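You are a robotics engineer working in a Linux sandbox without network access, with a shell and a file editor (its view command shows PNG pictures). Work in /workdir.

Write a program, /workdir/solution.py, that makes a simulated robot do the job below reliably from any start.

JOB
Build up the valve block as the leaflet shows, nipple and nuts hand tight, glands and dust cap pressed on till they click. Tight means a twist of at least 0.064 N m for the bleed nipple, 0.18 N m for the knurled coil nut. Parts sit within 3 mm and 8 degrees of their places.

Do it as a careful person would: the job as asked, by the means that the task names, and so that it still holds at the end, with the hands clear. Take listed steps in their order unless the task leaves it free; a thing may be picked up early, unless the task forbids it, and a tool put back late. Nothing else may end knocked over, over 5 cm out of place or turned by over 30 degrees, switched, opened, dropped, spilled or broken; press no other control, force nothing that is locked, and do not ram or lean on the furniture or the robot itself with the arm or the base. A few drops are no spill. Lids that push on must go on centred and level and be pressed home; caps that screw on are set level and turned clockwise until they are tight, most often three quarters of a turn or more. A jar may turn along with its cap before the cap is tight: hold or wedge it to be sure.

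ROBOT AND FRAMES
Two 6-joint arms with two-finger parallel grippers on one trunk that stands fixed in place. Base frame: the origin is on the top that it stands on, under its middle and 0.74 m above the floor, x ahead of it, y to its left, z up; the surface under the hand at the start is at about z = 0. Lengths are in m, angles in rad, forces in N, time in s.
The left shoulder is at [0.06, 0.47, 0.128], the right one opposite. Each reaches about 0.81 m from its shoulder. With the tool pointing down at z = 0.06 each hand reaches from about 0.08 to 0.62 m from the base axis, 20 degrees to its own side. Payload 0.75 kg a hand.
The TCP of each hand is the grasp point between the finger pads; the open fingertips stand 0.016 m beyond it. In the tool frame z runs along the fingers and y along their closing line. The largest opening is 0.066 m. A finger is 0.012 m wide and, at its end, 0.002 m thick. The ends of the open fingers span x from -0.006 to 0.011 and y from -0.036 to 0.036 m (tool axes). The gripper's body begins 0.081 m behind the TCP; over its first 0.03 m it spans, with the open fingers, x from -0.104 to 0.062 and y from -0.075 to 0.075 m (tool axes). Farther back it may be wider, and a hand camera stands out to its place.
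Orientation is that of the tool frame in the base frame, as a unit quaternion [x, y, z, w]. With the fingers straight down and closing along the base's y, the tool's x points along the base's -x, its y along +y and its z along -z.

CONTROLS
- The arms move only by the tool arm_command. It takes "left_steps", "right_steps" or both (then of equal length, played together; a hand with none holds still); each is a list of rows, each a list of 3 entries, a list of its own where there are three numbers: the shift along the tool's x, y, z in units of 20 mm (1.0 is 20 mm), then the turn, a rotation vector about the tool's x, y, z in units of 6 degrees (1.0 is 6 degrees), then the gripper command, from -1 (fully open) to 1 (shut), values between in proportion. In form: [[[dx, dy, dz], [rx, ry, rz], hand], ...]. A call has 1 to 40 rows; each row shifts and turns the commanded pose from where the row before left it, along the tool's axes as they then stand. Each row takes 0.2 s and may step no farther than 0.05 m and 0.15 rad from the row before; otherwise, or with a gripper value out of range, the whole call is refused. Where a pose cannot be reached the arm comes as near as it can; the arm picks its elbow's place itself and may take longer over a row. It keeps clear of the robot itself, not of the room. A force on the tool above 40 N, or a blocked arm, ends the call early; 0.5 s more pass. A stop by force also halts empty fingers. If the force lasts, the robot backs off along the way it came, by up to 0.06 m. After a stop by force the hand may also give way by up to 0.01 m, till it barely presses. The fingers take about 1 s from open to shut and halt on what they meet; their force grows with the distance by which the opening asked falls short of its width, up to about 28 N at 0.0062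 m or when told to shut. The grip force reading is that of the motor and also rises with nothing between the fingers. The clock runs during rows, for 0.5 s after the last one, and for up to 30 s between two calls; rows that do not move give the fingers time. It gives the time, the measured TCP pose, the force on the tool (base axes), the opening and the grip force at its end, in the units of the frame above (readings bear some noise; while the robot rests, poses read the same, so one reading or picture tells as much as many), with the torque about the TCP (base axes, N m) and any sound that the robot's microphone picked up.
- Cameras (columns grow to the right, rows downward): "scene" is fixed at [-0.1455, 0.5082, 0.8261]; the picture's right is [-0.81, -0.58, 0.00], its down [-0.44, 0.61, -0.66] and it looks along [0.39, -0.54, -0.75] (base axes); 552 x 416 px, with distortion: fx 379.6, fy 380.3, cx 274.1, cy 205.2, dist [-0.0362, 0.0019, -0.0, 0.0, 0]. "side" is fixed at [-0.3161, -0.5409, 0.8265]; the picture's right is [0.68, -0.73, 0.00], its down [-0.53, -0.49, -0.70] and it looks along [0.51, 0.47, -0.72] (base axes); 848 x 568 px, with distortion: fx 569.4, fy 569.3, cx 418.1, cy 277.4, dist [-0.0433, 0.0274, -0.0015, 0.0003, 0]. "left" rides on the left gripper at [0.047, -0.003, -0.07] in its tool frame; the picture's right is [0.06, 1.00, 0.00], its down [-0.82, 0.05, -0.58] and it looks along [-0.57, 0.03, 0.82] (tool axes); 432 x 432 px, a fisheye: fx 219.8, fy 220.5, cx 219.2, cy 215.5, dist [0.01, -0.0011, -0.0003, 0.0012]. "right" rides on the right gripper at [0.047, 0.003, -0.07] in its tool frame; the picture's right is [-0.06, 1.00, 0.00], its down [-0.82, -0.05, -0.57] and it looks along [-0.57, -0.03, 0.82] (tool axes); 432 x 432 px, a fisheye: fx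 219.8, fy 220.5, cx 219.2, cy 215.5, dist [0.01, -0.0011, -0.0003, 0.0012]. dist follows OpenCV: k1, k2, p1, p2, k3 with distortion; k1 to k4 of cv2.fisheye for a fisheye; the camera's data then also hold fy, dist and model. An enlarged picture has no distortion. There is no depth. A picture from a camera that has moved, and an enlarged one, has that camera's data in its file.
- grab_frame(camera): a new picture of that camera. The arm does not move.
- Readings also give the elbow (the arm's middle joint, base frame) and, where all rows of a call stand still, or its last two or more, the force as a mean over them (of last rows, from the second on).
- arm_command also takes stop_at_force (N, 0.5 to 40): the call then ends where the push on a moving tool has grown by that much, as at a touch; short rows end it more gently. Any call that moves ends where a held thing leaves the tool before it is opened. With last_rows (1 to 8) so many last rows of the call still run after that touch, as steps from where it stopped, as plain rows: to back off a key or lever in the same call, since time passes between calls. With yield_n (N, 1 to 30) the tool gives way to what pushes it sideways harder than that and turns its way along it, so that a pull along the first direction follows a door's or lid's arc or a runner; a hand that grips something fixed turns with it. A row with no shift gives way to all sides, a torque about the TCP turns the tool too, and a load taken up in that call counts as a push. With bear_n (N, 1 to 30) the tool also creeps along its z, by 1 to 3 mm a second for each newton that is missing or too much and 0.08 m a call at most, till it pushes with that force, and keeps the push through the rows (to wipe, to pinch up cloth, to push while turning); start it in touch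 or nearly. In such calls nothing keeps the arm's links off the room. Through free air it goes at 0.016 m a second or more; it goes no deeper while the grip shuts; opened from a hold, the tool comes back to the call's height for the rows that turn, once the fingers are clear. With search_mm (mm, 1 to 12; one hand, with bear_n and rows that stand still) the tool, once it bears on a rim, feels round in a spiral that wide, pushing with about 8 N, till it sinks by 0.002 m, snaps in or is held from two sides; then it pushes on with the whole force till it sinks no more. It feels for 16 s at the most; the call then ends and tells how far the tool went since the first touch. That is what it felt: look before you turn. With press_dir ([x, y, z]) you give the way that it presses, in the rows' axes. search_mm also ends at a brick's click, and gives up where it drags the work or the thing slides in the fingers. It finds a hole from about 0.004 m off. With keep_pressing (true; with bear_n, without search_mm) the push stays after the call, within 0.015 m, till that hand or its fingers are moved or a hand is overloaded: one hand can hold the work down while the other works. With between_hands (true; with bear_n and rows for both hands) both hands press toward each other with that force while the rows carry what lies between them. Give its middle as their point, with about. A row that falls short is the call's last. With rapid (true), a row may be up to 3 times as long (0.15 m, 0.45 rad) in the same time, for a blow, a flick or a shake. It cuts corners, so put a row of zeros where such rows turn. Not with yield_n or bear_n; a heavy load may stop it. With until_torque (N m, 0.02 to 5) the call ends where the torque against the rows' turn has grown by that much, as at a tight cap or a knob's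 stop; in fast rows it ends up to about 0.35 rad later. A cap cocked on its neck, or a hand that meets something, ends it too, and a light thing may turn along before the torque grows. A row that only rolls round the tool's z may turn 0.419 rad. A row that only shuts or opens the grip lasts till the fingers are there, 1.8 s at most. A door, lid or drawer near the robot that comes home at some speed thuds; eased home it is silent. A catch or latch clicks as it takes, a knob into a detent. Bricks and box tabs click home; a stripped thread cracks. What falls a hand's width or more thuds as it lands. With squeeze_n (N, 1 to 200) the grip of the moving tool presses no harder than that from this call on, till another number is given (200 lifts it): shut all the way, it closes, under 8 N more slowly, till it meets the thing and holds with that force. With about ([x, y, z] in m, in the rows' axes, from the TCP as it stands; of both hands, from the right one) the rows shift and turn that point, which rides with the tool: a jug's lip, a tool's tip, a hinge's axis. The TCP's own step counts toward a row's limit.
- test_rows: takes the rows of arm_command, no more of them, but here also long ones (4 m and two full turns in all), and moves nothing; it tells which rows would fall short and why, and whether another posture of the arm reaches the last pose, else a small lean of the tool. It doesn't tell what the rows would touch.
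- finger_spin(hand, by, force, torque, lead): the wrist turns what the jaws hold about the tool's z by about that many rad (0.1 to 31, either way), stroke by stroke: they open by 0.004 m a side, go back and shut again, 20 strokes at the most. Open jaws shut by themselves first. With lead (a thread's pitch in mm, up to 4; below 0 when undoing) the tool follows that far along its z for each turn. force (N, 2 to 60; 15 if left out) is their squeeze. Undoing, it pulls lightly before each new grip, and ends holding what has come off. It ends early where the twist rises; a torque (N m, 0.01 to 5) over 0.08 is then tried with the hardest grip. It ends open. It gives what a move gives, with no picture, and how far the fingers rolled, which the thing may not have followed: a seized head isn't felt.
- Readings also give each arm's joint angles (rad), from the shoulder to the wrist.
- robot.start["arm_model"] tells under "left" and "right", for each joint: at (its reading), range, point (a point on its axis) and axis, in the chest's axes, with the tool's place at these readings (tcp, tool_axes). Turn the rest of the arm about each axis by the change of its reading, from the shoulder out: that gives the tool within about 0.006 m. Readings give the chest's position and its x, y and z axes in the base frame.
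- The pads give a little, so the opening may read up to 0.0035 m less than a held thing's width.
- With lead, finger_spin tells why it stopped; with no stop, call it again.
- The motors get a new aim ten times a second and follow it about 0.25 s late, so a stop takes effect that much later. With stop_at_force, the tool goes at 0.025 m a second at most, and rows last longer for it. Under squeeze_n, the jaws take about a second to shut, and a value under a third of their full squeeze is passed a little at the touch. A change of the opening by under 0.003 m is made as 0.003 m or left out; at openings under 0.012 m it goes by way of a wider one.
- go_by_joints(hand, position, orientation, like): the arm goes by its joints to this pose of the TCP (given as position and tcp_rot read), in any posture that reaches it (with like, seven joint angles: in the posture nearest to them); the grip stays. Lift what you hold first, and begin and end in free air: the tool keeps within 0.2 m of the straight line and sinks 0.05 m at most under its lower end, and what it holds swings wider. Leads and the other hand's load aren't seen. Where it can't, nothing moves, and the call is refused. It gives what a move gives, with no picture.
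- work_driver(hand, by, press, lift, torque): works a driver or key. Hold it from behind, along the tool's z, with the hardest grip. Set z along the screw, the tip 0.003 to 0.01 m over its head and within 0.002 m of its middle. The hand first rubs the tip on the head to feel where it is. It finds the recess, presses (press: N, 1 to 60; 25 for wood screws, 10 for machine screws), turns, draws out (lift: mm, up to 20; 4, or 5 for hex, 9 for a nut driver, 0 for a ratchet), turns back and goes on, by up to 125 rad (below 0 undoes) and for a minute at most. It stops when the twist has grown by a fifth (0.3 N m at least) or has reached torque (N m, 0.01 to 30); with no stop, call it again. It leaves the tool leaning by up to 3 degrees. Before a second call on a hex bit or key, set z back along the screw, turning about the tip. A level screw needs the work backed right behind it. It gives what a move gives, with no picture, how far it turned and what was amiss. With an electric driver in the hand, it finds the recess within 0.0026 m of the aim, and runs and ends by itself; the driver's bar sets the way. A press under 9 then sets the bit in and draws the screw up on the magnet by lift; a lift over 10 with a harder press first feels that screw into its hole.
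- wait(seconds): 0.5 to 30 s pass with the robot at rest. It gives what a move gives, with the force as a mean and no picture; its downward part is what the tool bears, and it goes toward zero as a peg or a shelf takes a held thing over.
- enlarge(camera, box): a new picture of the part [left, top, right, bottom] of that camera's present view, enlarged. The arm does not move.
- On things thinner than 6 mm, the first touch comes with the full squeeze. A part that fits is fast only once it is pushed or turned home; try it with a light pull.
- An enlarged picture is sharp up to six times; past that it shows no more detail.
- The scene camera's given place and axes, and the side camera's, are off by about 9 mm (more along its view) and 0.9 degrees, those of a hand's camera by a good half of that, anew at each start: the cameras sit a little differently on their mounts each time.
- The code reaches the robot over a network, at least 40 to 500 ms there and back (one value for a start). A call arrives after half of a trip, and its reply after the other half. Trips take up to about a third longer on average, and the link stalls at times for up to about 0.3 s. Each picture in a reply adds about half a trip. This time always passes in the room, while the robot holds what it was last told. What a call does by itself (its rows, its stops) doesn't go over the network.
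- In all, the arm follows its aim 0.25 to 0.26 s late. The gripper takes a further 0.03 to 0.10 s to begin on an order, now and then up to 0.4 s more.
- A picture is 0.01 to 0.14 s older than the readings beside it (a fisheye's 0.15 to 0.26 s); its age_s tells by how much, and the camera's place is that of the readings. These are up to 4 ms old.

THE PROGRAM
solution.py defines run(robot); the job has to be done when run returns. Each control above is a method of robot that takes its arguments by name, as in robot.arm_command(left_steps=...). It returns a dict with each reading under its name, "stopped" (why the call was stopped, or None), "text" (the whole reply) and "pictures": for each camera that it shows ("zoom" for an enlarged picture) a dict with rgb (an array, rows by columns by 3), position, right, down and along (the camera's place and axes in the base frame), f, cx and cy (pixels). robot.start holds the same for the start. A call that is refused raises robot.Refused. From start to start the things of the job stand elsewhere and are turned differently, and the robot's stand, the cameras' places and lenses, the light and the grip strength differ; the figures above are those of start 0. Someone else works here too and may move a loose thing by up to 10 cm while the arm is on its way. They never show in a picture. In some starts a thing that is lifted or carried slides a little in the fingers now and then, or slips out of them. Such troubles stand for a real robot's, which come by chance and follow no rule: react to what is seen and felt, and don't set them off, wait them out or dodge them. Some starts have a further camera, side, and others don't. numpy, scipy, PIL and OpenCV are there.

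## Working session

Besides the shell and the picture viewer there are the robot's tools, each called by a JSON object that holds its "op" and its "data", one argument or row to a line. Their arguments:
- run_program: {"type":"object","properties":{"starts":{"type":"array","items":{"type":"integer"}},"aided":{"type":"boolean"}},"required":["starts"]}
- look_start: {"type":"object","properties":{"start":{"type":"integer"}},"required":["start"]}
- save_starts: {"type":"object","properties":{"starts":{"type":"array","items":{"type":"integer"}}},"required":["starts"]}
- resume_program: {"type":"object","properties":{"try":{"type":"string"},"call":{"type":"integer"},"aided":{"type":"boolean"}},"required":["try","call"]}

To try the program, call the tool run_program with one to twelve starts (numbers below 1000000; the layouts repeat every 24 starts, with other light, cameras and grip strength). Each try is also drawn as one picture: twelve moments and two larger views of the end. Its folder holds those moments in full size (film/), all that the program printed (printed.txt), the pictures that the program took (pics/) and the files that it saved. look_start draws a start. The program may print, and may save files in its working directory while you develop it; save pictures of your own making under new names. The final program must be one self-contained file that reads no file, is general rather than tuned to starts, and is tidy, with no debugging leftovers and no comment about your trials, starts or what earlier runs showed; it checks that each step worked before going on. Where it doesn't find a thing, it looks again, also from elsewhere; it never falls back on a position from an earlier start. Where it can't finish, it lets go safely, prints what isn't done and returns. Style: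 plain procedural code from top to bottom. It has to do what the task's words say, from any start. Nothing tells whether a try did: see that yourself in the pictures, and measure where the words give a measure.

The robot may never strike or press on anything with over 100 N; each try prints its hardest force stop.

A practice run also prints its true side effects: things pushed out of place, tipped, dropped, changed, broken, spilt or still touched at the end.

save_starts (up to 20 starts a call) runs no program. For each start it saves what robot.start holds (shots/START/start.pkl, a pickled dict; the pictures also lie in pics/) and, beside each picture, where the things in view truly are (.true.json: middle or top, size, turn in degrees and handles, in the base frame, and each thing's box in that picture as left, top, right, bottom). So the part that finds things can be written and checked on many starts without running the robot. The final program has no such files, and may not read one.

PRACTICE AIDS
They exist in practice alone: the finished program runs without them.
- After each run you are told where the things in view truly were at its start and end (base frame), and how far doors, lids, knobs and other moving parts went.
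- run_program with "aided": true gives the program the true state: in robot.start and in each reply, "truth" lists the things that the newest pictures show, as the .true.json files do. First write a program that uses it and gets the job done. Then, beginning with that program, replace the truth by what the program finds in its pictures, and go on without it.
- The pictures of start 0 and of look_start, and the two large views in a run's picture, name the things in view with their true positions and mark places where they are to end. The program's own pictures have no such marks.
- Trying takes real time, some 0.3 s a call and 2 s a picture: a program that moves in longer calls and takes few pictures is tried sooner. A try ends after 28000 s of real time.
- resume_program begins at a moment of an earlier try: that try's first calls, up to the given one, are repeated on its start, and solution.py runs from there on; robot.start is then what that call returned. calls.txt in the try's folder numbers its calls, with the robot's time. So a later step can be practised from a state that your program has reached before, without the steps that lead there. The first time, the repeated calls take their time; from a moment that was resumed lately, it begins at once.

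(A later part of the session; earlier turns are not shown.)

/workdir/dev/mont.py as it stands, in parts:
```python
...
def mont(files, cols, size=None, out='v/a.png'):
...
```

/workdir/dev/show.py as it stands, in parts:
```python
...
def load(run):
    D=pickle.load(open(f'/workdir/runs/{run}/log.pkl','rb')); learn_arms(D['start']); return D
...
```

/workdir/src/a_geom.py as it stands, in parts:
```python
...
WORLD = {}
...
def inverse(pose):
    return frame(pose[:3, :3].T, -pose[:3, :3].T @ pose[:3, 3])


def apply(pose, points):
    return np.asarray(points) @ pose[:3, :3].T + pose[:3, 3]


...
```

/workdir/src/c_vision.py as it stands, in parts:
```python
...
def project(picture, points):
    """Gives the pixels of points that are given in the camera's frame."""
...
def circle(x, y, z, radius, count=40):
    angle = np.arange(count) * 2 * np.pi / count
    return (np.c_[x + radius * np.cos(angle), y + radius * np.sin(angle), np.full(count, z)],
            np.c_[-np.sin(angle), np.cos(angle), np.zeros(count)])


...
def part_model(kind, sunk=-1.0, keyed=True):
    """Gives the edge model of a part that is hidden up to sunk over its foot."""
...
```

```bash
cd /workdir/dev; python3 stat.py ' seal ' 015_start{0,1,2,6,8,9,10,12,13} | cut -c1-300
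```

```text
0  508 seal [471 seal look0.77 d4 r l+0.00 c0.8 dn1/+1 w27 | h0.58(-0,1,-0) e0.8/+1 e0.7/-1 e0.3/-2 | h0.59(-0,0,0) e0.3/+1 e0.1/-1 e0.4/-3 SEEN(m0.87 c0.7 dz-1) 
0  538 seal [512 seal look0.92 d4 r l+0.00 c0.8 dn0/+1 w27 | h0.35(1,0,1) e0.4/-3 e0.3/-4 SEEN(m0.86 c0.8 dz+1) 
0  569 seal [542 seal look0.91 d4 r l+0.00 c0.6 dn0/+0 w27 | h0.37(0,-0,-0) e0.6/-3 e0.4/-6 SEEN(m0.87 c0.7 dz+1) 
1  507 seal [483 seal look0.78 d2 r l+0.00 c0.7 dn0/-0 w27 | h0.31(2,0,-1) e0.3/+1 e1.0/-2 e1.1/-2 e0.6/-8 SEEN(m0.89 c0.7 dz-0) 
1  539 seal [512 seal look0.58 d1 r l+0.00 c0.8 dn1/-1 w27 | h0.58(2,1,-0) e0.1/-2 e0.2/-6 SEEN(m0.88 c0.7 dz-0) 
1  576 seal [547 seal look0.57 d2 r l+0.00 c0.6 dn1/-0 w27 | h0.37(1,0,-0) e0.5/-3 e0.8/-6 SEEN(m0.89 c0.7 dz+1) 
2  522 seal [465 seal look0.75 d2 r l+0.00 c0.7 dn1/-1 w27 | h0.57(1,1,-1) e1.3/-1 e1.0/-2 | h0.62(-0,0,1) e0.9/+1 e1.4/+0 e1.0/-2 | h0.60(-0,0,2) e0.9/+1 e1.0/-1 e1.1/-7 SEEN(m0.83 c0.7 dz+2) 
2  555 seal [526 seal look0.57 d1 r l+0.00 c0.8 dn1/-0 w27 | h0.33(1,0,-1) e0.6/-1 e0.4/-4 SEEN(m0.83 c0.7 dz+0) 
2  587 seal [559 seal look0.28 d0 r l+0.00 c0.6 dn1/-0 w27 | h0.41(1,0,-1) e0.5/-2 e0.1/-3 e1.0/-8 SEEN(m0.91 c0.7 dz+2) 
6  534 seal [492 seal look0.82 d0 r l+0.00 c0.7 dn0/+0 w27 | h0.67(0,0,0) e0.5/-2 e1.0/-3 | h0.60(-0,0,0) e0.4/+1 e0.5/-3 SEEN(m0.88 c0.7 dz+2) 
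6  567 seal [538 seal look0.83 d1 r l+0.00 c0.8 dn1/-0 w27 | h0.51(0,0,0) e0.9/+0 e0.8/-1 e0.5/-5 SEEN(m0.86 c0.7 dz-0) 
6  594 seal [571 seal look0.95 d1 r l+0.00 c0.6 dn1/+0 w27 | h0.58(0,1,-0) e0.2/-3 SEEN(m0.92 c0.7 dz-1) 
8  460 seal [437 seal look0.83 d1 r l+0.00 c0.7 dn1/-1 w27 | h0.42(-0,0,-1) e1.1/+1 e0.5/-4 SEEN(m0.87 c0.7 dz-1) 
8  488 seal [464 seal look0.53 d2 r l+0.00 c0.7 dn2/+1 w27 | h0.26(1,0,-0) e0.8/-3 e0.7/-3 SEEN(m0.86 c0.7 dz+1) 
8  564 failed [492 seal look0.88 d2 r l+0.00 c0.6 dn0/+1 w27 | h0.30(2,0,-1) e0.6/-1 e0.7/-3 e0.4/-5 | h0.14(0,-0,0) e0.1/-3 e0.6/-5 TROUBLE@532  14 : the held thing left the to SEEN(m0.06 c0.0 dz+44) SURVEY5 
9  479 seal [442 seal look0.80 d1 r l+0.00 c0.7 dn0/+0 w27 | h0.57(1,1,0) e0.3/-5 | h0.21(-1,-0,-0) e0.3/-1 e0.4/-6 SEEN(m0.84 c0.7 dz+2) 
9  510 seal [483 seal look0.78 d2 r l+0.00 c0.8 dn0/-1 w27 | h0.32(2,0,-1) e0.7/-3 e1.0/-6 SEEN(m0.85 c0.7 dz+1) 
9  545 seal [514 seal look0.82 d2 r l+0.00 c0.6 dn1/-1 w27 | h0.36(2,0,-0) e0.7/-2 e0.5/-4 SEEN(m0.88 c0.7 dz+1) 
10  652 seal [620 seal look0.27 d1 r l+0.00 c0.7 dn1/-0 w27 | h0.29(1,0,-0) e0.5/+1 e0.3/-2 e0.5/-4 SEEN(m0.85 c0.7 dz+2) 
10  687 seal [656 seal look0.86 d0 r l+0.00 c0.7 dn1/-1 w27 | h0.17(2,0,-0) e0.3/-0 e0.5/-3 e0.6/-4 SEEN(m0.86 c0.7 dz+0) 
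10  716 seal [691 seal look0.31 d2 r l+0.00 c0.8 dn1/+1 w27 | h0.30(1,0,-0) e0.3/-2 e1.1/-6 SEEN(m0.85 c0.7 dz+1) 
12  641 seal [615 seal look0.73 d1 l l+0.00 c0.8 dn2/-1 w27 | h0.50(1,0,1) e0.5/-3 e0.2/-3 SEEN(m0.88 c0.7 dz-1) 
12  688 seal [661 seal look0.69 d4 l l+0.00 c0.8 dn1/+1 w27 | h0.45(2,1,1) e0.6/-1 e0.6/-5 SEEN(m0.85 c0.7 dz-0) 
12  716 seal [692 seal look0.83 d2 l l+0.00 c0.6 dn1/-0 w27 | h0.34(1,1,-0) e0.2/-2 e0.4/-5 SEEN(m0.88 c0.7 dz+0) 
13  573 seal [494 seal look0.94 d3 r l+0.00 c0.7 dn0/-1 w27 | h0.57(-1,0,0) e0.8/-2 e0.5/-3 | h0.47(0,0,-1) e0.4/+1 e0.5/-3 | h0.41(-0,-0,1) e0.5/+0 e0.7/+0 | h0.54(-0,0,1) e1.4/-0 e1.0/-1 | h0.54(-0,0,0) e0.3/+1 e0.4/-3 SEEN(m0.89 c0.7 dz+0) 
13  602 seal [577 seal look0.94 d2 r l+0.00 c0.8 dn1/+0 w27 | h0.62(-1,0,-0) e0.2/-0 e0.1/-4 SEEN(m0.89 c0.7 dz+2) 
13  630 seal [606 seal look0.83 d3 r l+0.00 c0.6 dn1/+1 w27 | h0.71(-0,1,-0) e0.7/-0 e0.2/-4 SEEN(m0.90 c0.7 dz-1) 
```

```bash
cd /workdir/dev; python3 show.py 015_start4 v 444 530 | cut -c1-220; cat ../t36.py; cat ../t38.py
```

```text
444 look kind=seal pose=[ 298.  -159.6   30.    -0.     0.    -2.1] share=0.82
446 plan kind=seal lean=0 take=1.05 put=0.79 cost=0.72
447 780 arm [8] [ 298.  -161.    61.8] [0.2 1.  3.2] 0.00 39.9 0 
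448 781 arm [4] [ 297.8 -161.6   47.6] [1.  1.9 4.3] -0.01 39.9 0 
448 down miss=[-0.1 -0.1  0.7]
448 down miss=[-0.1 -0.1  0.7]
449 783 arm [1, 12] [ 297.9 -161.3   46.7] [2.2 1.3 2.8] -0.05 27.4 10 
449 grip kind=seal width=27.4 held=[ 3.2  0.  14.9]
450 785 arm [6] [ 297.7 -161.2   75. ] [-0.4  0.2 -4.5] 0.04 27.4 10 
451 789 arm [17] [203.6  40.5 141. ] [0.7 4.5 4. ] 0.02 27.4 10 
452 held kind=seal share=0.62 change=[ 0.9  0.1  0.4 -0.1  0.1  0. ]
453 block share=0.90 change=[-0.4 -0.   0.1 -0.   0.  -0. ]
454 792 arm [13] [203.5  40.4 132.4] [-0.3 -2.4 -2.7] 0.03 27.4 10 
455 796 arm [13] [203.6  39.4 132.6] [2.3 6.2 0.6] -0.04 27.4 10 
455 aim tries=1 missing=[0.3 0.2]
456 797 arm [6] [203.8  39.5 125. ] [-2.2 -6.3 -0.9] -0.03 27.4 10 
456 enter gap=[-0.   0.1  5.7] F=[-2.2 -6.3 -0.9]
456 aim tries=0 missing=[0.1 0.1]
457 799 arm [5] [204.   39.2 119.2] [-2.3 -6.9 -0.5] -0.01 27.4 10 
457 enter gap=[ 0.1 -0.4 -0.1] F=[-2.3 -6.9 -0.5]
458 800 arm [2] [204.1  39.3 118.2] [-0.9 -2.2  3.6] 0.01 27.4 10 
458 enter gap=[ 0.2 -0.3 -1.1] F=[-0.9 -2.2  3.6]
459 801 arm [2] [203.6  39.6 117. ] [-3.4 -7.3  3.3] 0.00 27.4 10 
459 enter gap=[-0.3 -0.1 -2.3] F=[-3.4 -7.3  3.3]
460 802 arm [5] [204.1  39.1 130.1] [-0.3 -1.9 -4.3] -0.04 27.4 10 
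461 804 arm [3] [204.5  40.6 135.9] [ 0.   4.7 -2.9] 0.01 27.4 10 
462 held kind=seal share=0.30 change=[ 0.3 -0.   0.4 -0.  -1.8  0. ]
463 block share=0.92 change=[-0.3 -0.1  0.3 -0.  -0.  -0.1]
464 807 arm [13] [204.2  39.6 135.8] [1.4 4.1 2.5] 0.03 27.4 10 
464 aim tries=0 missing=[-0.2 -0. ]
465 809 arm [7] [204.1  40.2 126.5] [1.4 3.  3.1] 0.00 27.4 10 
465 enter gap=[0.2 1.  7.3] F=[1.4 3.  3.1]
466 812 arm [13] [203.8  40.6 121.3] [-0.3 -2.9 -1.5] 0.01 27.4 11 
467 816 arm [13] [203.5  39.3 119.4] [-1.  -3.5 -1.2] 0.02 27.4 10 
467 aim tries=2 missing=[0.5 0.3]
468 817 arm [3] [203.9  39.2 119.3] [ 0.1 -2.   1.1] 0.03 27.4 10 
468 enter gap=[-0.1 -0.4  0.1] F=[ 0.1 -2.   1.1]
469 818 arm [2] [203.6  39.5 116.7] [ -3.7 -11.6  -0.5] 0.02 27.4 10 
469 enter gap=[-0.4 -0.3 -2.4] F=[ -3.7 -11.6  -0.5]
470 819 arm [2] [203.6  39.6 116.2] [-3.5 -9.7  2. ] -0.02 27.4 10 
470 enter gap=[-0.4 -0.1 -3. ] F=[-3.5 -9.7  2. ]
471 820 arm [4] [203.4  39.8 114.3] [ 4.3 10.4  9.4] -0.02 27.4 10 
471 lower to=87.6 gap=[-0.5  0.4 97.4] F=[ 4.3 10.4  9.4]
472 822 arm [6] [203.4  39.8 114.2] [ 1.4  9.5 12.6] -0.01 27.4 10 
473 824 arm [6] [203.6  39.7 134.2] [-1.1 -6.5 -3.7] 0.02 27.4 10 
474 825 arm [2] [205.3  39.4 133.7] [ 5.1 16.5  2. ] 0.04 27.4 10 
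475 held kind=seal share=0.26 change=[-0.  -0.   0.3 -0.  -0.6  0. ]
476 block share=0.89 change=[-0.6 -0.1  0.2 -0.  -0.  -0.1]
477 828 arm [13] [204.8  39.  135.4] [0.6 2.3 0.9] 0.04 27.4 9 
478 832 arm [13] [204.5  39.3 136.2] [1.5 4.5 1.2] 0.00 27.4 10 
478 aim tries=1 missing=[-0.4 -0. ]
479 834 arm [8] [203.9  39.4 123.3] [-1.8 -6.9 -1.5] -0.01 27.4 10 
479 enter gap=[-0.2  0.3  4.5] F=[-1.8 -6.9 -1.5]
479 aim tries=0 missing=[ 0.2 -0.1]
480 835 arm [5] [203.5  39.  115.9] [ -3.7 -13.1  -1.8] 0.02 27.4 9 
480 enter gap=[-0.6 -0.3 -2.9] F=[ -3.7 -13.1  -1.8]
481 836 arm [2] [203.4  39.4 115.4] [-0.5 -0.5  2.1] 0.02 27.4 10 
481 enter gap=[-0.7  0.1 -3.4] F=[-0.5 -0.5  2.1]
482 838 arm [4] [203.3  39.7 114.3] [2.5 9.8 9.6] -0.01 27.4 10 
482 lower to=87.2 gap=[-0.8  0.7 97.6] F=[2.5 9.8 9.6]
483 840 arm [6] [203.3  39.6 114.2] [ 3.4  9.  11.4] 0.00 27.4 10 
484 841 arm [6] [203.6  39.4 133.9] [-2.2 -5.9 -3.4] -0.02 27.4 10 
485 842 arm [2] [204.   40.2 132.7] [ 5.5 16.7  3.4] 0.00 27.4 10 
486 held kind=seal share=0.23 change=[ 0.1 -0.   0.1 -0.  -1.   0. ]
487 block share=0.92 change=[-0.4  0.2  0.1 -0.  -0.  -0.1]
488 846 arm [13] [204.1  41.5 136.9] [0.3 3.4 0.6] -0.01 27.4 10 
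489 849 arm [13] [204.1  40.4 137.4] [0.5 1.3 1.5] 0.02 27.4 10 
490 852 arm [13] [204.5  41.1 137.4] [1.1 1.8 0.7] -0.01 27.4 10 
490 aim tries=2 missing=[ 0.  -0.3]
491 854 arm [8] [205.1  40.9 123.6] [-0.3  0.1  5.2] 0.01 27.4 10 
491 enter gap=[0.7 0.3 5. ] F=[-0.3  0.1  5.2]
492 858 arm [13] [203.9  41.2 119.8] [1.6 3.6 4.9] 0.01 27.2 13 
493 861 arm [13] [204.3  40.9 118.2] [-3.8 -6.7  0.2] 0.00 27.2 12 
493 aim tries=2 missing=[ 0.2 -0.1]
494 862 arm [2] [204.2  40.7 115.3] [-2.3 -7.   0.6] 0.01 27.2 12 
494 enter gap=[-0.3 -0.2 -3.4] F=[-2.3 -7.   0.6]
495 863 arm [4] [204.7  40.6 113.6] [ 3.5 10.4 10.2] 0.01 27.2 13 
495 lower to=87.2 gap=[ 0.2 -0.1 97. ] F=[ 3.5 10.4 10.2]
496 865 arm [6] [204.7  40.6 113.2] [ 2.7 11.8 15.3] 0.00 27.2 13 
497 867 arm [6] [204.3  39.3 130.3] [-2.8 -9.7 -3.5] -0.03 27.2 13 
498 868 arm [3] [205.2  38.6 131.2] [ 4.6 12.9  1.2] 0.00 27.2 12 
499 held kind=seal share=0.35 change=[-0.  -0.   0.3  0.  -1.7  0. ]
500 block share=0.93 change=[-0.5  0.2  0.1 -0.  -0.  -0.1]
501 872 arm [13] [206.6  39.4 133.3] [-3.1 -6.6 -3.3] 0.01 27.2 13 
502 875 arm [13] [205.5  40.8 131.9] [-2.3 -7.8 -2.8] -0.02 27.2 13 
502 aim tries=1 missing=[ 0.3 -0.2]
503 877 arm [6] [206.2  41.  125.6] [ 0.  -1.9  1.4] 0.04 27.2 13 
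503 enter gap=[0.6 0.7 7.2] F=[ 0.  -1.9  1.4]
504 880 arm [13] [205.4  40.3 120. ] [-0.2 -0.3  1. ] 0.00 27.2 12 
504 aim tries=1 missing=[0.4 0.3]
505 881 arm [3] [204.9  40.6 116.5] [ 0.1 -1.5  2.7] 0.01 27.2 13 
505 enter gap=[-0.8 -0.  -2. ] F=[ 0.1 -1.5  2.7]
506 882 arm [2] [205.3  41.  113.5] [-1.8 -5.6  0.8] -0.01 27.2 13 
506 enter gap=[-0.4  0.4 -5. ] F=[-1.8 -5.6  0.8]
507 884 arm [4] [205.4  41.1 112.1] [ 3.6 11.2  9.2] -0.03 27.2 12 
507 lower to=85.9 gap=[-0.2  0.8 95.7] F=[ 3.6 11.2  9.2]
508 885 arm [6] [205.3  40.9 108.6] [1.1 5.2 6.4] 0.02 27.2 13 
509 887 arm [7] [205.7  40.2 134.1] [ -4.2 -14.5  -4.4] 0.02 27.0 13 
510 888 arm [3] [204.8  38.6 132.2] [ 5.1 15.8  1.5] 0.03 27.0 13 
511 held kind=seal share=0.35 change=[ 0.1  0.  -0.1  0.1 -0.9  0. ]
512 block share=0.91 change=[-0.4  0.4  0.2 -0.  -0.  -0.1]
513 892 arm [14] [204.8  39.9 135.1] [-0.8 -1.7 -1.1] -0.02 27.0 13 
514 896 arm [13] [204.8  40.5 133.8] [3.1 6.6 0.5] 0.02 27.0 12 
514 aim tries=1 missing=[-0.4  0.1]
515 898 arm [7] [204.5  39.4 123.6] [-2.8 -8.1 -1.3] 0.00 27.0 12 
515 enter gap=[ 0.2 -1.   4.9] F=[-2.8 -8.1 -1.3]
516 901 arm [13] [204.6  40.4 119.2] [-0.1 -2.1 -0.7] -0.04 27.0 12 
516 aim tries=1 missing=[-0.2  0.1]
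517 902 arm [3] [204.6  40.2 116.1] [ -3.9 -12.5  -0.2] -0.01 27.0 12 
517 enter gap=[ 0.2 -0.4 -2.6] F=[ -3.9 -12.5  -0.2]
518 903 arm [2] [204.8  40.8 115.5] [0.5 1.2 5.1] 0.00 27.0 12 
518 enter gap=[ 0.4  0.3 -3.2] F=[0.5 1.2 5.1]
519 904 arm [4] [205.2  41.1 112.7] [ 4.8 14.3  8.6] 0.02 27.0 12 
519 lower to=87.4 gap=[ 0.9  0.7 96.2] F=[ 4.8 14.3  8.6]
520 906 arm [6] [205.2  41.2 112.3] [ 2.1  9.3 13.9] 0.01 27.0 13 
521 908 arm [6] [204.9  39.8 133.9] [ -4.9 -15.2  -3.5] 0.03 27.0 13 
522 909 arm [3] [205.   39.  131.4] [ 5.5 15.5  2.6] 0.04 27.0 13 
523 913 arm [16] [ 298.2 -164.3   74.2] [1.1 1.  4.1] 0.05 27.0 12 
524 916 arm [13] [ 297.2 -163.5   72.2] [ 0.8  0.5 -1.6] 0.04 27.0 13 
525 919 arm [13] [ 297.7 -163.    74.5] [-0.2  2.1 -1.9] 0.03 27.0 12 
526 922 arm [9] [ 298.7 -161.6   47.8] [1.4 1.3 4.9] 0.05 27.2 12 
527 923 arm [2] [ 298.2 -162.1   48.2] [-3.9 -3.6 -3. ] 0.04 27.0 13 
528 924 arm [1] [ 298.2 -162.1   48.3] [0.5 0.6 0.5] 0.01 40.1 0 
529 926 arm [4] [ 298.1 -162.    63.5] [ 0.4 -0.1 -4. ] 0.02 40.1 0 
529 trouble kind=seal why=it would not go in
529 --- trouble
530 927 arm [2] [ 298.1 -161.9   63.8] [0.7 1.6 0.1] 0.05 40.1 0 
from dev.show import *
from dev.mont import mont
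what,kind=sys.argv[1:3]; ims=[]
for run in sys.argv[3:]:
    D=load(run)
    for l in D['log']:
        if l['what']==what and kind in (l['kind'],'all'):
            p=l['picture']; im=p['rgb'][...,::-1].copy()
            if 'pose' in l:
                seen=inverse(p['pose'])@l['pose']; pts,_=part_model(l['kind'])(inverse(seen)[:3,3])
                for u in project(p,apply(seen,pts)): cv2.circle(im,tuple(np.round(u).astype(int)),1,(255,0,255),-1)
            cv2.putText(im,'%s %d %.2f'%(run[4:],l['call'],l.get('share',0)),(3,20),0,.7,(0,255,255),2); ims.append(im)
mont(ims[:24],min(6,len(ims)),300)
from dev.show import *
from dev.mont import mont
ims=[]
for a in sys.argv[2:]:
    s,c=a.split(':'); D=load(sys.argv[1]+'_start'+s); L=[l for l in D['log'] if 'picture' in l and l['call']>=int(c.rstrip('albh')) and l['what'][0]==c[-1]]
    l=L[0]; p=l['picture']; im=p['rgb'][...,::-1].copy(); pose=l.get('pose')
    if l['what']=='after': pose=l['block']@[x for x in D['log'] if x['what']=='seen' and x['call']==l['call']][0]['local']
    seen=inverse(p['pose'])@pose; WORLD['fitted']=l['fitted']; pts,_=(block_model if l['what']=='block' else part_model(l['kind']))(inverse(seen)[:3,3])
    for u in project(p,apply(seen,pts)): cv2.circle(im,tuple(np.round(u).astype(int)),1,(255,0,255),-1)
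    cv2.putText(im,'%s %d'%(s,l['call']),(3,20),0,.7,(0,255,255),2); ims.append(im)
mont(ims,min(4,len(ims)),400)
```

```bash
cd /workdir; cat > t41.py <<'E'
from dev.show import *
from dev.mont import mont
# raw + overlay pairs
ims=[]
for a in sys.argv[2:]:
    s,c=a.split(':'); D=load(sys.argv[1]+'_start'+s); L=[l for l in D['log'] if 'picture' in l and l['call']>=int(c.rstrip('albh')) and l['what'][0]==c[-1]]
    l=L[0]; p=l['picture']; im=p['rgb'][...,::-1].copy(); pose=l.get('pose')
    if l['what']=='after': pose=l['block']@[x for x in D['log'] if x['what']=='seen' and x['call']==l['call']][0]['local']
    seen=inverse(p['pose'])@pose; WORLD['fitted']=l['fitted']; pts,_=(block_model if l['what']=='block' else part_model(l['kind']))(inverse(seen)[:3,3])
    raw=im.copy()
    for u in project(p,apply(seen,pts)): cv2.circle(im,tuple(np.round(u).astype(int)),1,(255,0,255),-1)
    cv2.putText(im,'%s %d'%(s,l['call']),(3,20),0,.7,(0,255,255),2); ims+=[raw,im]
mont(ims,min(4,len(ims)),430)
E
python3 t41.py 015 4:452h 4:462h 4:486h 4:511h; cat dev/mont.py
```

```text
import sys, cv2, numpy as np
def mont(files, cols, size=None, out='v/a.png'):
    ims=[cv2.imread(f) if isinstance(f,str) else f for f in files]
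    if size is None: size=ims[0].shape[1]
    h=int(ims[0].shape[0]*size/ims[0].shape[1])
    ims=[cv2.resize(i,(size,h),interpolation=cv2.INTER_AREA) for i in ims]
    for f,i in zip(files,ims):
        if isinstance(f,str): cv2.putText(i,f.split('/')[-1][:-4],(3,12),0,0.4,(0,255,255),1)
    while len(ims)%cols: ims.append(np.zeros_like(ims[0]))
    cv2.imwrite(out,np.vstack([np.hstack(ims[i:i+cols]) for i in range(0,len(ims),cols)]))
if __name__=='__main__':
    mont(sys.argv[3:],int(sys.argv[1]),int(sys.argv[2]))
```

View /workdir/v/a.png

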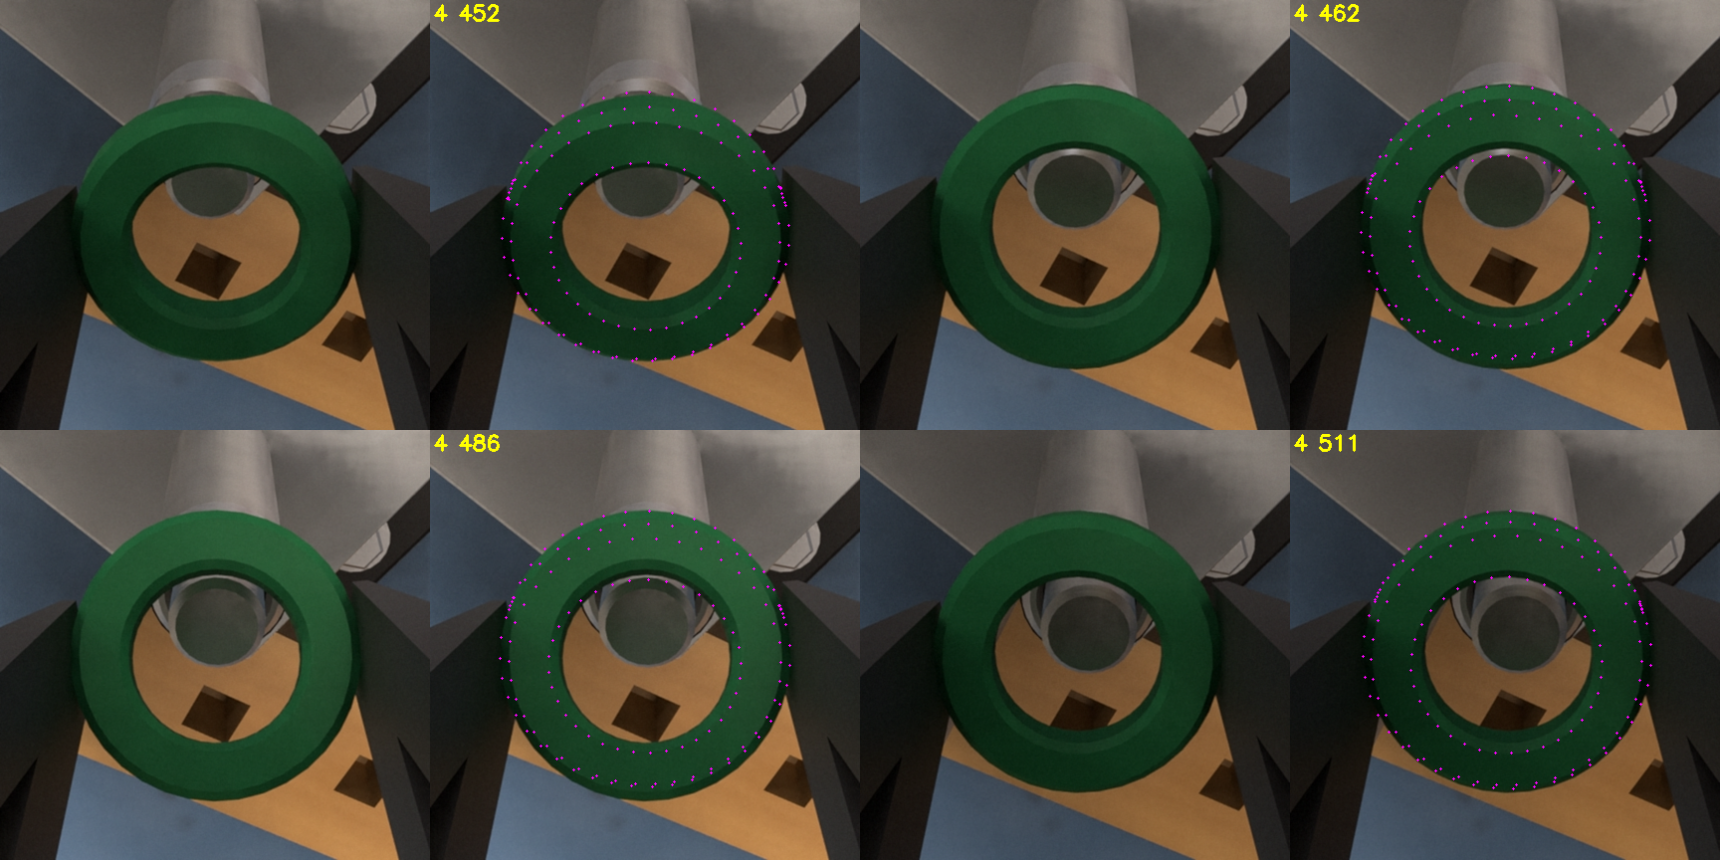

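```bash
cd /workdir/dev; python3 stat.py '^ *\d+ \w+ .*(piston|gland|nipple|cap|plunger|nut) look.*(TROUBLE|failed)|failed.*plunger' 015_start{0,1,2,6,8,9,10,12,13} | cut -c1-700
```

```text
0  467 failed [410 plunger look0.88 d4 l l+0.12 c0.7 dn0/-1 w9 | h0.52(1,0,0) e1.0/-2 e0.3/-5 SEEN(m0.35 c0.0 dz+1) SURVEY9 
1  136 piston [73 piston look0.69 d2 TROUBLE@78 the fingers missed it SEEN(m0.21 c0.0 dz+17) SURVEY18 [113 piston look0.66 d1 l l+0.00 c0.4 dn1/-0 w11 | h0.76(-0,1,0) e0.2/-1 e0.9/-4 SEEN(m0.92 c0.7 dz+0) 
6  253 gland [179 gland look0.84 d2 TROUBLE@186 the fingers missed it SEEN(m0.21 c0.0 dz+5) SURVEY15 [221 gland look0.56 d1 l l+0.00 c0.9 dn2/-0 w37 | h0.70(-0,1,-0) e0.7/+1 e0.4/-1 e1.1/-5 snap SEEN(m1.35 c1.0 dz+0) 
10  587 failed [393 plunger look0.59 d0 l l+0.00 c0.1 dn1/+0 w9 | h0.61(0,1,0) e0.3/-2 e0.1/-4 | h0.65(-0,0,-0) e0.9/-3 | h0.65(-0,0,0) e0.1/-1 e0.2/-5 | h0.45(0,0,1) e0.7/-1 e1.1/-2 e2.1/-3 | h0.49(0,0,-0) e1.7/-2 e2.7/-4 | h0.51(0,-0,-1) e0.3/-2 e0.8/-3 TROUBLE@510 it would not go in SEEN(m0.59 c1.0 dz+6) TROUBLE@522 the fingers missed it SEEN(m0.65 c1.0 dz+6) TROUBLE@535 the fingers missed it SEEN(m0.63 c1.0 dz+6) TROUBLE@546 the fingers missed it SEEN(m0.64 c1.0 dz+6) TROUBLE@558 the fingers missed it SEEN(m0.67 c1.0 dz+6) TROUBLE@570 the fingers missed it SEEN(m0.64 c1.0 dz+6) TROUBLE@582 the fingers missed it SEEN(m0.67 c1.0 dz+6) 
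12  215 gland [153 gland look0.12 d1 TROUBLE@153 it is not where it was SEEN(m0.21 c0.0 dz+7) SURVEY16 [188 gland look0.29 d1 r l+0.00 c0.5 dn1/+0 w37 | h0.68(0,1,-0) e0.5/-2 e0.3/-5 snap SEEN(m1.41 c1.0 dz+0) 
13  136 piston [73 piston look0.73 d1 TROUBLE@79 the fingers missed it SEEN(m0.13 c0.0 dz+17) SURVEY18 [114 piston look0.74 d2 l l+0.00 c0.2 dn1/-1 w11 | h0.79(0,1,0) e0.5/-3 e0.4/-5 SEEN(m0.97 c0.7 dz+1) 
```

```bash
cd /workdir/dev; python3 stat.py 'coil look' 015_start{0,1,2,3,4,5,6,8,9,10,12,13} | cut -c1-260
```

```text
0  626 coil [573 coil look0.72 d4 r l+0.00 c0.7 dn0/-0 w37 | h0.70(0,1,0) e0.4/-2 e0.4/-5 SEEN(m1.22 c1.0 dz+1 y+170) r l+0.00 c1.4 dn1/-0 w37 SEEN(m1.13 c1.0 dz-1 y-169) r l+0.00 c1.4 dn1/+1 w37 SEEN(m1.00 c1.0 dz-0 y+3) 
0  694 coil [637 coil look0.79 d1 r l+0.25 c2.7 dn2/+0 w37 | h0.68(0,1,0) e0.1/-2 e0.1/-2 e0.3/-6 SEEN(m1.18 c1.0 dz+1 y-180) r l+0.25 c4.6 dn1/-0 w37 SEEN(m1.08 c0.9 dz-0 y+180) r l+0.38 c3.9 dn2/+1 w37 SEEN(m1.15 c1.0 dz-1 y-1) 
0  789 coil [712 coil look0.76 d4 r l+0.38 c2.9 dn14/+12 w33 | h0.75(0,1,-0) e0.3/-1 e1.1/-6 SEEN(m1.19 c1.0 dz+0 y-173) r l+0.00 c3.3 dn1/-1 w37 SEEN(m1.05 c0.9 dz+0 y+176) r l+0.00 c3.7 dn0/-1 w37 SEEN(m1.15 c1.0 dz-1 y+0) 
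1  699 failed [580 coil look0.75 d2 r l+0.00 c0.7 dn0/+0 w37 | h0.61(0,0,1) e0.4/-1 e0.4/-6 SEEN(m1.22 c1.0 dz+0 y-127) r l+0.00 c1.2 dn1/+1 w36 SEEN(m0.93 c1.0 dz+0 y-11) r l+0.00 c1.0 dn0/+1 w37 SEEN(m0.74 c0.9 dz+1 y-6) r l+0.00 c1.2 dn0/+0 w37 SEEN(m0.65 c
1  731 coil [703 coil look0.77 d1 r l+0.00 c1.2 dn0/-0 w37 | h0.66(1,0,0) e0.4/+1 e1.0/-3 SEEN(m1.10 c0.9 dz-0 y-0) 
1  761 coil [736 coil look0.81 d2 r l+0.25 c2.2 dn1/-0 w37 | h0.76(-0,1,-0) e0.6/-1 e0.5/-5 SEEN(m1.23 c1.0 dz-0 y-1) 
2  615 coil [591 coil look0.89 d2 r l+0.00 c0.7 dn1/-1 w37 | h0.68(1,0,0) e0.8/-1 e0.3/-3 SEEN(m1.22 c1.0 dz+0 y+2) 
2  740 failed [619 coil look0.82 d1 r l-0.12 c1.6 dn1/-1 w37 | h0.69(1,1,0) e1.0/+1 e0.8/-4 SEEN(m1.10 c1.0 dz+0 y-99) r l-0.12 c2.1 dn0/+1 w37 SEEN(m1.11 c0.9 dz+0 y+101) r l-0.12 c2.2 dn0/-0 w37 SEEN(m1.14 c1.0 dz-1 y-100) r l-0.12 c2.2 dn1/+1 w37 SEEN(m1.09
2  769 coil [744 coil look0.89 d1 r l+0.12 c1.8 dn0/-1 w37 | h0.68(-0,-0,0) e0.3/-3 e0.4/-5 SEEN(m1.18 c1.0 dz-1 y-1) 
3 1214 coil [1185 coil look0.89 d2 r l-0.12 c1.6 dn1/+1 w37 | h0.65(-1,0,0) e0.2/-2 e0.0/-6 SEEN(m1.06 c0.9 dz-4 y+0) 
3 1245 coil [1219 coil look0.85 d2 l l-0.12 c1.6 dn0/-1 w37 | h0.62(1,2,0) e0.3/+1 e0.4/-3 e0.5/-7 SEEN(m1.10 c0.9 dz-0 y+1) 
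3 1276 coil [1249 coil look0.76 d0 l l+0.12 c1.7 dn1/+0 w37 | h0.58(0,1,0) e0.5/-0 e0.5/-5 SEEN(m1.00 c0.9 dz-5 y-2) 
4  846 coil [822 coil look0.76 d1 r l+0.00 c1.2 dn1/-0 w38 | h0.62(1,1,0) e0.5/-0 e1.0/-4 SEEN(m1.08 c0.9 dz-0 y+2) 
4  884 coil [853 coil look0.79 d3 r l-0.12 c2.2 dn0/+0 w38 | h0.65(1,1,-0) e0.2/-2 e0.2/-4 SEEN(m1.06 c0.9 dz-0 y+2) 
4  958 coil [914 coil look0.87 d1 r l+0.38 c2.4 dn2/-0 w37 | h0.80(0,1,1) e0.2/-3 e0.4/-6 SEEN(m1.16 c1.0 dz+2 y+0) 
5 1847 coil [1821 coil look0.79 d0 r l+0.00 c1.2 dn1/+0 w37 | h0.75(-1,-0,0) e0.9/-5 SEEN(m1.07 c0.9 dz-4 y+1) 
5 1880 coil [1852 coil look0.85 d1 l l-0.12 c1.6 dn1/+0 w37 | h0.61(0,2,0) e0.1/-4 SEEN(m0.90 c0.9 dz+2 y+3) 
5 1910 coil [1884 coil look0.81 d1 l l+0.12 c1.4 dn2/-0 w37 | h0.59(-0,1,-0) e0.5/-2 e0.4/-4 SEEN(m1.02 c0.9 dz+1 y+1) 
6  656 coil [598 coil look0.77 d2 r l+0.00 c1.1 dn2/-1 w38 | h0.73(0,2,0) e0.7/-1 e0.8/-6 SEEN(m1.15 c1.0 dz+1 y+169) r l+0.00 c1.3 dn0/+0 w37 SEEN(m1.09 c1.0 dz-1 y-169) r l+0.00 c1.4 dn1/+0 w38 SEEN(m1.08 c1.0 dz-0 y+2) 
6  731 coil [660 coil look0.77 d2 r l-0.12 c1.6 dn1/-1 w38 TROUBLE@668  6 : the held thing left the too SEEN(m0.31 c0.6 dz+11 y-100) SURVEY5 [705 coil look0.75 d2 r l-0.12 c1.6 dn1/+0 w38 | h0.70(-0,1,0) e0.8/-1 e0.9/-5 SEEN(m1.21 c1.0 dz+1 y+1) 
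6  847 failed [735 coil look0.80 d1 r l+0.12 c2.0 dn0/+1 w38 | h0.70(-1,2,0) e0.8/-3 e0.7/-5 SEEN(m1.23 c1.0 dz+2 y-179) r l+0.25 c4.2 dn1/+1 w38 SEEN(m1.18 c1.0 dz-0 y+178) r l+0.38 c4.6 dn1/-1 w38 SEEN(m1.22 c1.0 dz+1 y-156) r l+0.12 c2.1 dn1/+1 w36 SEEN(m1.
8  594 coil [569 coil look0.79 d1 r l+0.00 c0.7 dn1/-0 w38 | h0.62(-0,1,-0) e0.1/+1 e0.1/-3 SEEN(m1.25 c1.0 dz+1 y+2) 
8  628 coil [601 coil look0.71 d0 r l-0.25 c2.2 dn1/-0 w37 | h0.57(-1,1,0) e0.7/-0 e0.3/-6 SEEN(m0.95 c1.0 dz+1 y+3) 
8 1184 failed TROUBLE@726 it is out of reach SEEN(m0.12 c0.1 dz+10 y+177) SURVEY3 TROUBLE@855 it is out of reach SEEN(m0.14 c0.2 dz+13 y+132) SURVEY3 TROUBLE@984 it is out of reach SEEN(m0.14 c0.2 dz+9 y-72) SURVEY3 [1019 coil look0.74 d2 r l+0.38 c8.7 dn2/-1 
9  624 coil [549 coil look0.70 d1 r l+0.00 c0.8 dn1/-1 w38 | h0.61(0,0,0) e0.4/-3 SEEN(m1.22 c1.0 dz+1 y+68) TROUBLE@588 the fingers missed it SEEN(m0.98 c0.9 dz+1 y+8) r l+0.00 c1.0 dn1/-1 w38 SEEN(m1.22 c1.0 dz+0 y+69) TROUBLE@619 the fingers missed it SEEN(
9  655 coil [628 coil look0.84 d2 r l+0.12 c2.0 dn1/-1 w38 | h0.64(-0,1,0) e0.8/-3 SEEN(m1.19 c1.0 dz-1 y-0) 
9  815 coil [713 coil look0.75 d1 r l+0.12 c5.1 dn1/-1 w38 | h0.49(1,1,0) e0.8/-2 e0.4/-7 SEEN(m1.35 c1.0 dz-0 y-144) TROUBLE@792  2 : the force on the tool passe SEEN(m1.18 c1.0 dz+0 y-99) TROUBLE@808  2 : the force on the tool passe SEEN(m1.07 c1.0 dz+0 y+4)
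10  794 coil [720 coil look0.83 d1 r l+0.00 c0.7 dn1/-1 w37 | h0.68(-0,1,-0) e0.6/-2 e0.5/-3 SEEN(m1.30 c1.0 dz+0 y-147) TROUBLE@758 the fingers missed it SEEN(m1.25 c1.0 dz+0 y-128) r l+0.00 c1.2 dn1/+0 w37 SEEN(m1.17 c1.0 dz+1 y+140) r l+0.00 c1.2 dn1/+1 w37
10  884 coil [798 coil look0.83 d0 r l-0.12 c2.0 dn1/+0 w37 | h0.71(-0,1,-0) e0.0/-5 SEEN(m1.27 c1.0 dz+2 y-98) r l-0.12 c2.1 dn0/+0 w37 SEEN(m1.28 c1.0 dz+1 y+98) r l-0.12 c2.1 dn1/+1 w37 SEEN(m1.18 c1.0 dz+0 y-98) r l-0.12 c2.1 dn1/+1 w37 SEEN(m1.24 c1.0 dz+
10  915 coil [888 coil look0.78 d0 r l-0.12 c2.2 dn2/+1 w37 | h0.62(-3,1,-0) e0.4/-4 SEEN(m1.06 c0.9 dz+1 y+2) 
12  777 coil [720 coil look0.86 d4 l l+0.00 c0.7 dn1/-1 w38 | h0.64(1,2,0) e0.2/-1 e0.1/-3 | h0.64(-0,0,0) e0.5/-1 e0.0/-2 | h0.61(-0,0,0) e0.5/-2 e0.8/-4 SEEN(m1.06 c0.9 dz-0 y+2) 
12  810 coil [781 coil look0.84 d2 l l-0.12 c1.7 dn1/-1 w38 | h0.57(0,1,0) e0.3/-3 e0.2/-4 SEEN(m1.15 c1.0 dz+0 y+1) 
12  839 coil [814 coil look0.79 d1 l l+0.12 c1.6 dn1/-1 w38 | h0.64(0,1,0) e0.8/-3 e0.7/-7 SEEN(m1.05 c0.9 dz-0 y+0) 
13  688 coil [634 coil look0.79 d1 r l+0.00 c0.7 dn1/+1 w37 | h0.69(-0,1,0) e0.6/-0 e0.3/-3 | h0.69(0,0,-1) e0.2/-2 e0.3/-3 | h0.70(0,0,-1) e0.8/-2 e0.3/-3 SEEN(m1.10 c1.0 dz+2 y-1) 
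13  786 coil [692 coil look0.86 d3 r l-0.12 c1.6 dn2/-1 w37 | h0.73(-0,-0,0) e0.8/-0 e0.7/-1 e0.2/-8 SEEN(m1.20 c1.0 dz+2 y-100) r l-0.12 c2.1 dn1/-1 w37 SEEN(m1.15 c0.9 dz+0 y+100) r l-0.12 c2.1 dn1/-0 w37 SEEN(m1.18 c1.0 dz+2 y-98) r l-0.12 c2.1 dn0/-1 w37 S
13  816 coil [790 coil look0.81 d2 r l+0.12 c1.8 dn1/-0 w37 | h0.60(-0,1,0) e0.7/-1 e0.1/-5 SEEN(m1.24 c1.0 dz+1 y-0) 
```

```bash
cd /workdir/dev; python3 show.py 015_start10 v 398 445 | cut -c1-150 | grep -v 'aim tries'; cd ..; python3 t41.py 015 10:401h 10:418h 10:512a 0:430a
```

```text
398 861 arm [1, 200] [238.  244.5  62. ] [ 0.9 -2.3  4.6] 0.00 8.6 33 
398 grip kind=plunger width=8.6 held=[ 3.3 -0.1 50. ]
399 863 arm [6] [237.3 243.   92.5] [ 1.3 -0.3 -5.7] -0.04 8.6 33 
400 868 arm [20] [200.5 -14.7 169.2] [ 1.  -6.2  2.1] 0.00 8.6 33 
401 held kind=plunger share=0.61 change=[0.1 0.2 0.6 0.2 0.4 0. ]
402 block share=0.86 change=[ 0.5  0.3  0.   0.1 -0.   0. ]
403 873 arm [13] [201.5 -15.4 163.2] [ 1.2 -2.3 -1.1] -0.01 8.6 33 
404 877 arm [13] [203.4 -15.2 162.7] [ 0.7  0.7 -1.6] -0.01 8.6 33 
405 880 arm [13] [202.5 -14.6 161.6] [ 2.4 -8.7  2.5] 0.00 8.6 33 
406 884 arm [13] [203.9 -14.8 170.3] [ 0.3 -2.1  1.1] -0.01 8.6 33 
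407 887 arm [13] [201.  -11.9 168.8] [-0.4 -0.4 -0.8] 0.03 8.6 33 
408 890 arm [13] [202.1 -11.3 167.2] [ 1.5 -4.7  1.2] 0.01 8.6 33 
409 894 arm [13] [201.6 -12.7 167.3] [-1.3  4.1 -2.2] -0.02 8.6 33 
410 898 arm [13] [202.5 -12.8 168.6] [ 1.1 -3.3  1.3] -0.05 8.6 33 
411 901 arm [13] [202.2 -12.2 168.9] [ 0.   0.8 -1.4] -0.03 8.6 33 
412 904 arm [8] [202.4 -11.6 153.7] [-2.5  9.8 -2.9] -0.02 8.6 33 
412 enter gap=[0.1 1.7 2.1] F=[-2.5  9.8 -2.9]
413 907 arm [13] [202.9 -14.6 152. ] [ 1.6 -5.6  2.3] -0.02 8.6 33 
414 910 arm [13] [202.4 -12.7 151.9] [ 0.4 -0.4  0.7] 0.00 8.6 33 
415 912 arm [3] [202.6 -13.3 149.7] [-2.8  8.5 -2.4] 0.03 8.6 33 
415 enter gap=[ 0.3  0.  -1.9] F=[-2.8  8.5 -2.4]
416 913 arm [2] [202.6 -13.5 147.7] [-2.2  1.6  1.8] 0.03 8.6 33 
416 enter gap=[ 0.1 -0.  -3.9] F=[-2.2  1.6  1.8]
417 915 arm [4] [201.9 -13.  145.4] [ 2.4 -7.   2.6] -0.02 8.6 34 
417 lower to=88.1 gap=[-0.4 -0.7 95.9] F=[ 2.4 -7.   2.6]
418 917 arm [6] [202.1 -12.9 143.2] [-0.1 -0.2  3. ] -0.02 8.6 33 
419 919 arm [5] [202.6 -15.2 163.2] [-1.   2.8 -3.5] 0.01 8.6 33 
420 920 arm [2] [204.3 -15.1 167.4] [-2.8 12.6 -4. ] -0.03 8.6 33 
421 held kind=plunger share=0.65 change=[-0.1 -0.   0.2  0.1 -0.1 -0. ]
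422 block share=0.85 change=[ 0.5  0.4  0.2  0.   0.1 -0. ]
423 925 arm [13] [203.4 -14.7 161.6] [ 0.6  0.3 -2.3] 0.02 8.6 33 
424 928 arm [13] [204.1 -14.8 164.8] [ 0.3 -1.6 -1.6] 0.01 8.6 33 
425 932 arm [13] [203.6 -15.5 166.7] [  3.6 -10.4   2.6] 0.03 8.6 33 
426 935 arm [13] [203.8 -15.7 165.7] [ 2.5 -8.1  2.5] 0.01 8.6 33 
427 939 arm [13] [201.9 -12.8 165.8] [ 1.8 -7.1  1.3] -0.01 8.6 33 
428 942 arm [13] [202.3 -12.8 164.9] [ 0.7 -0.7 -1.1] -0.01 8.6 33 
429 944 arm [6] [202.8 -12.1 157.8] [-2.2  8.1 -1.5] 0.00 8.6 33 
429 enter gap=[0.2 0.9 6.3] F=[-2.2  8.1 -1.5]
430 948 arm [13] [203.  -13.  155.7] [-0.5  1.7 -0.3] -0.01 8.6 33 
431 950 arm [5] [203.  -13.6 154.3] [-0.3 -0.6  3.5] 0.02 8.6 33 
431 enter gap=[ 0.5 -0.7  2.8] F=[-0.3 -0.6  3.5]
432 951 arm [2] [202.9 -12.8 148.5] [-2.   5.8 -1.3] 0.00 8.6 33 
432 enter gap=[ 0.1  0.9 -3. ] F=[-2.   5.8 -1.3]
433 953 arm [4] [201.6 -13.4 145.9] [ 3.  -9.8  3.9] 0.00 8.6 33 
433 lower to=88.8 gap=[-0.6 -0.8 96.6] F=[ 3.  -9.8  3.9]
434 955 arm [6] [201.8 -12.8 144.9] [-1.4  3.1  0.5] 0.00 8.6 33 
435 957 arm [5] [202.2 -14.9 162.7] [-1.2  1.8 -4.6] 0.01 8.6 33 
436 958 arm [2] [202.5 -15.2 167.9] [-3.4  8.9 -4. ] 0.01 8.6 33 
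437 held kind=plunger share=0.65 change=[-0.  0.  0.  0.  0.  0.]
438 block share=0.92 change=[ 0.3  0.4 -0.1  0.1  0.   0. ]
439 963 arm [13] [203.5 -15.7 163. ] [ 2.3 -7.   0.9] 0.03 8.6 33 
440 966 arm [13] [202.7 -15.1 165.3] [-0.4  1.3 -2. ] -0.01 8.6 33 
441 970 arm [13] [203.1 -15.5 166.5] [-1.6  4.4 -2.9] 0.02 8.6 33 
442 973 arm [13] [203.1 -15.5 165.2] [-0.6  2.1 -1.9] 0.02 8.6 33 
443 977 arm [13] [201.6 -13.6 164.5] [ 0.5 -1.  -1.8] -0.02 8.6 33 
444 980 arm [13] [202.  -13.8 166.7] [ 1.1 -4.8  1.5] 0.01 8.6 33 
445 984 arm [13] [202.4 -12.2 167.1] [ 1.   1.7 -0.3] 0.00 8.6 32 
```

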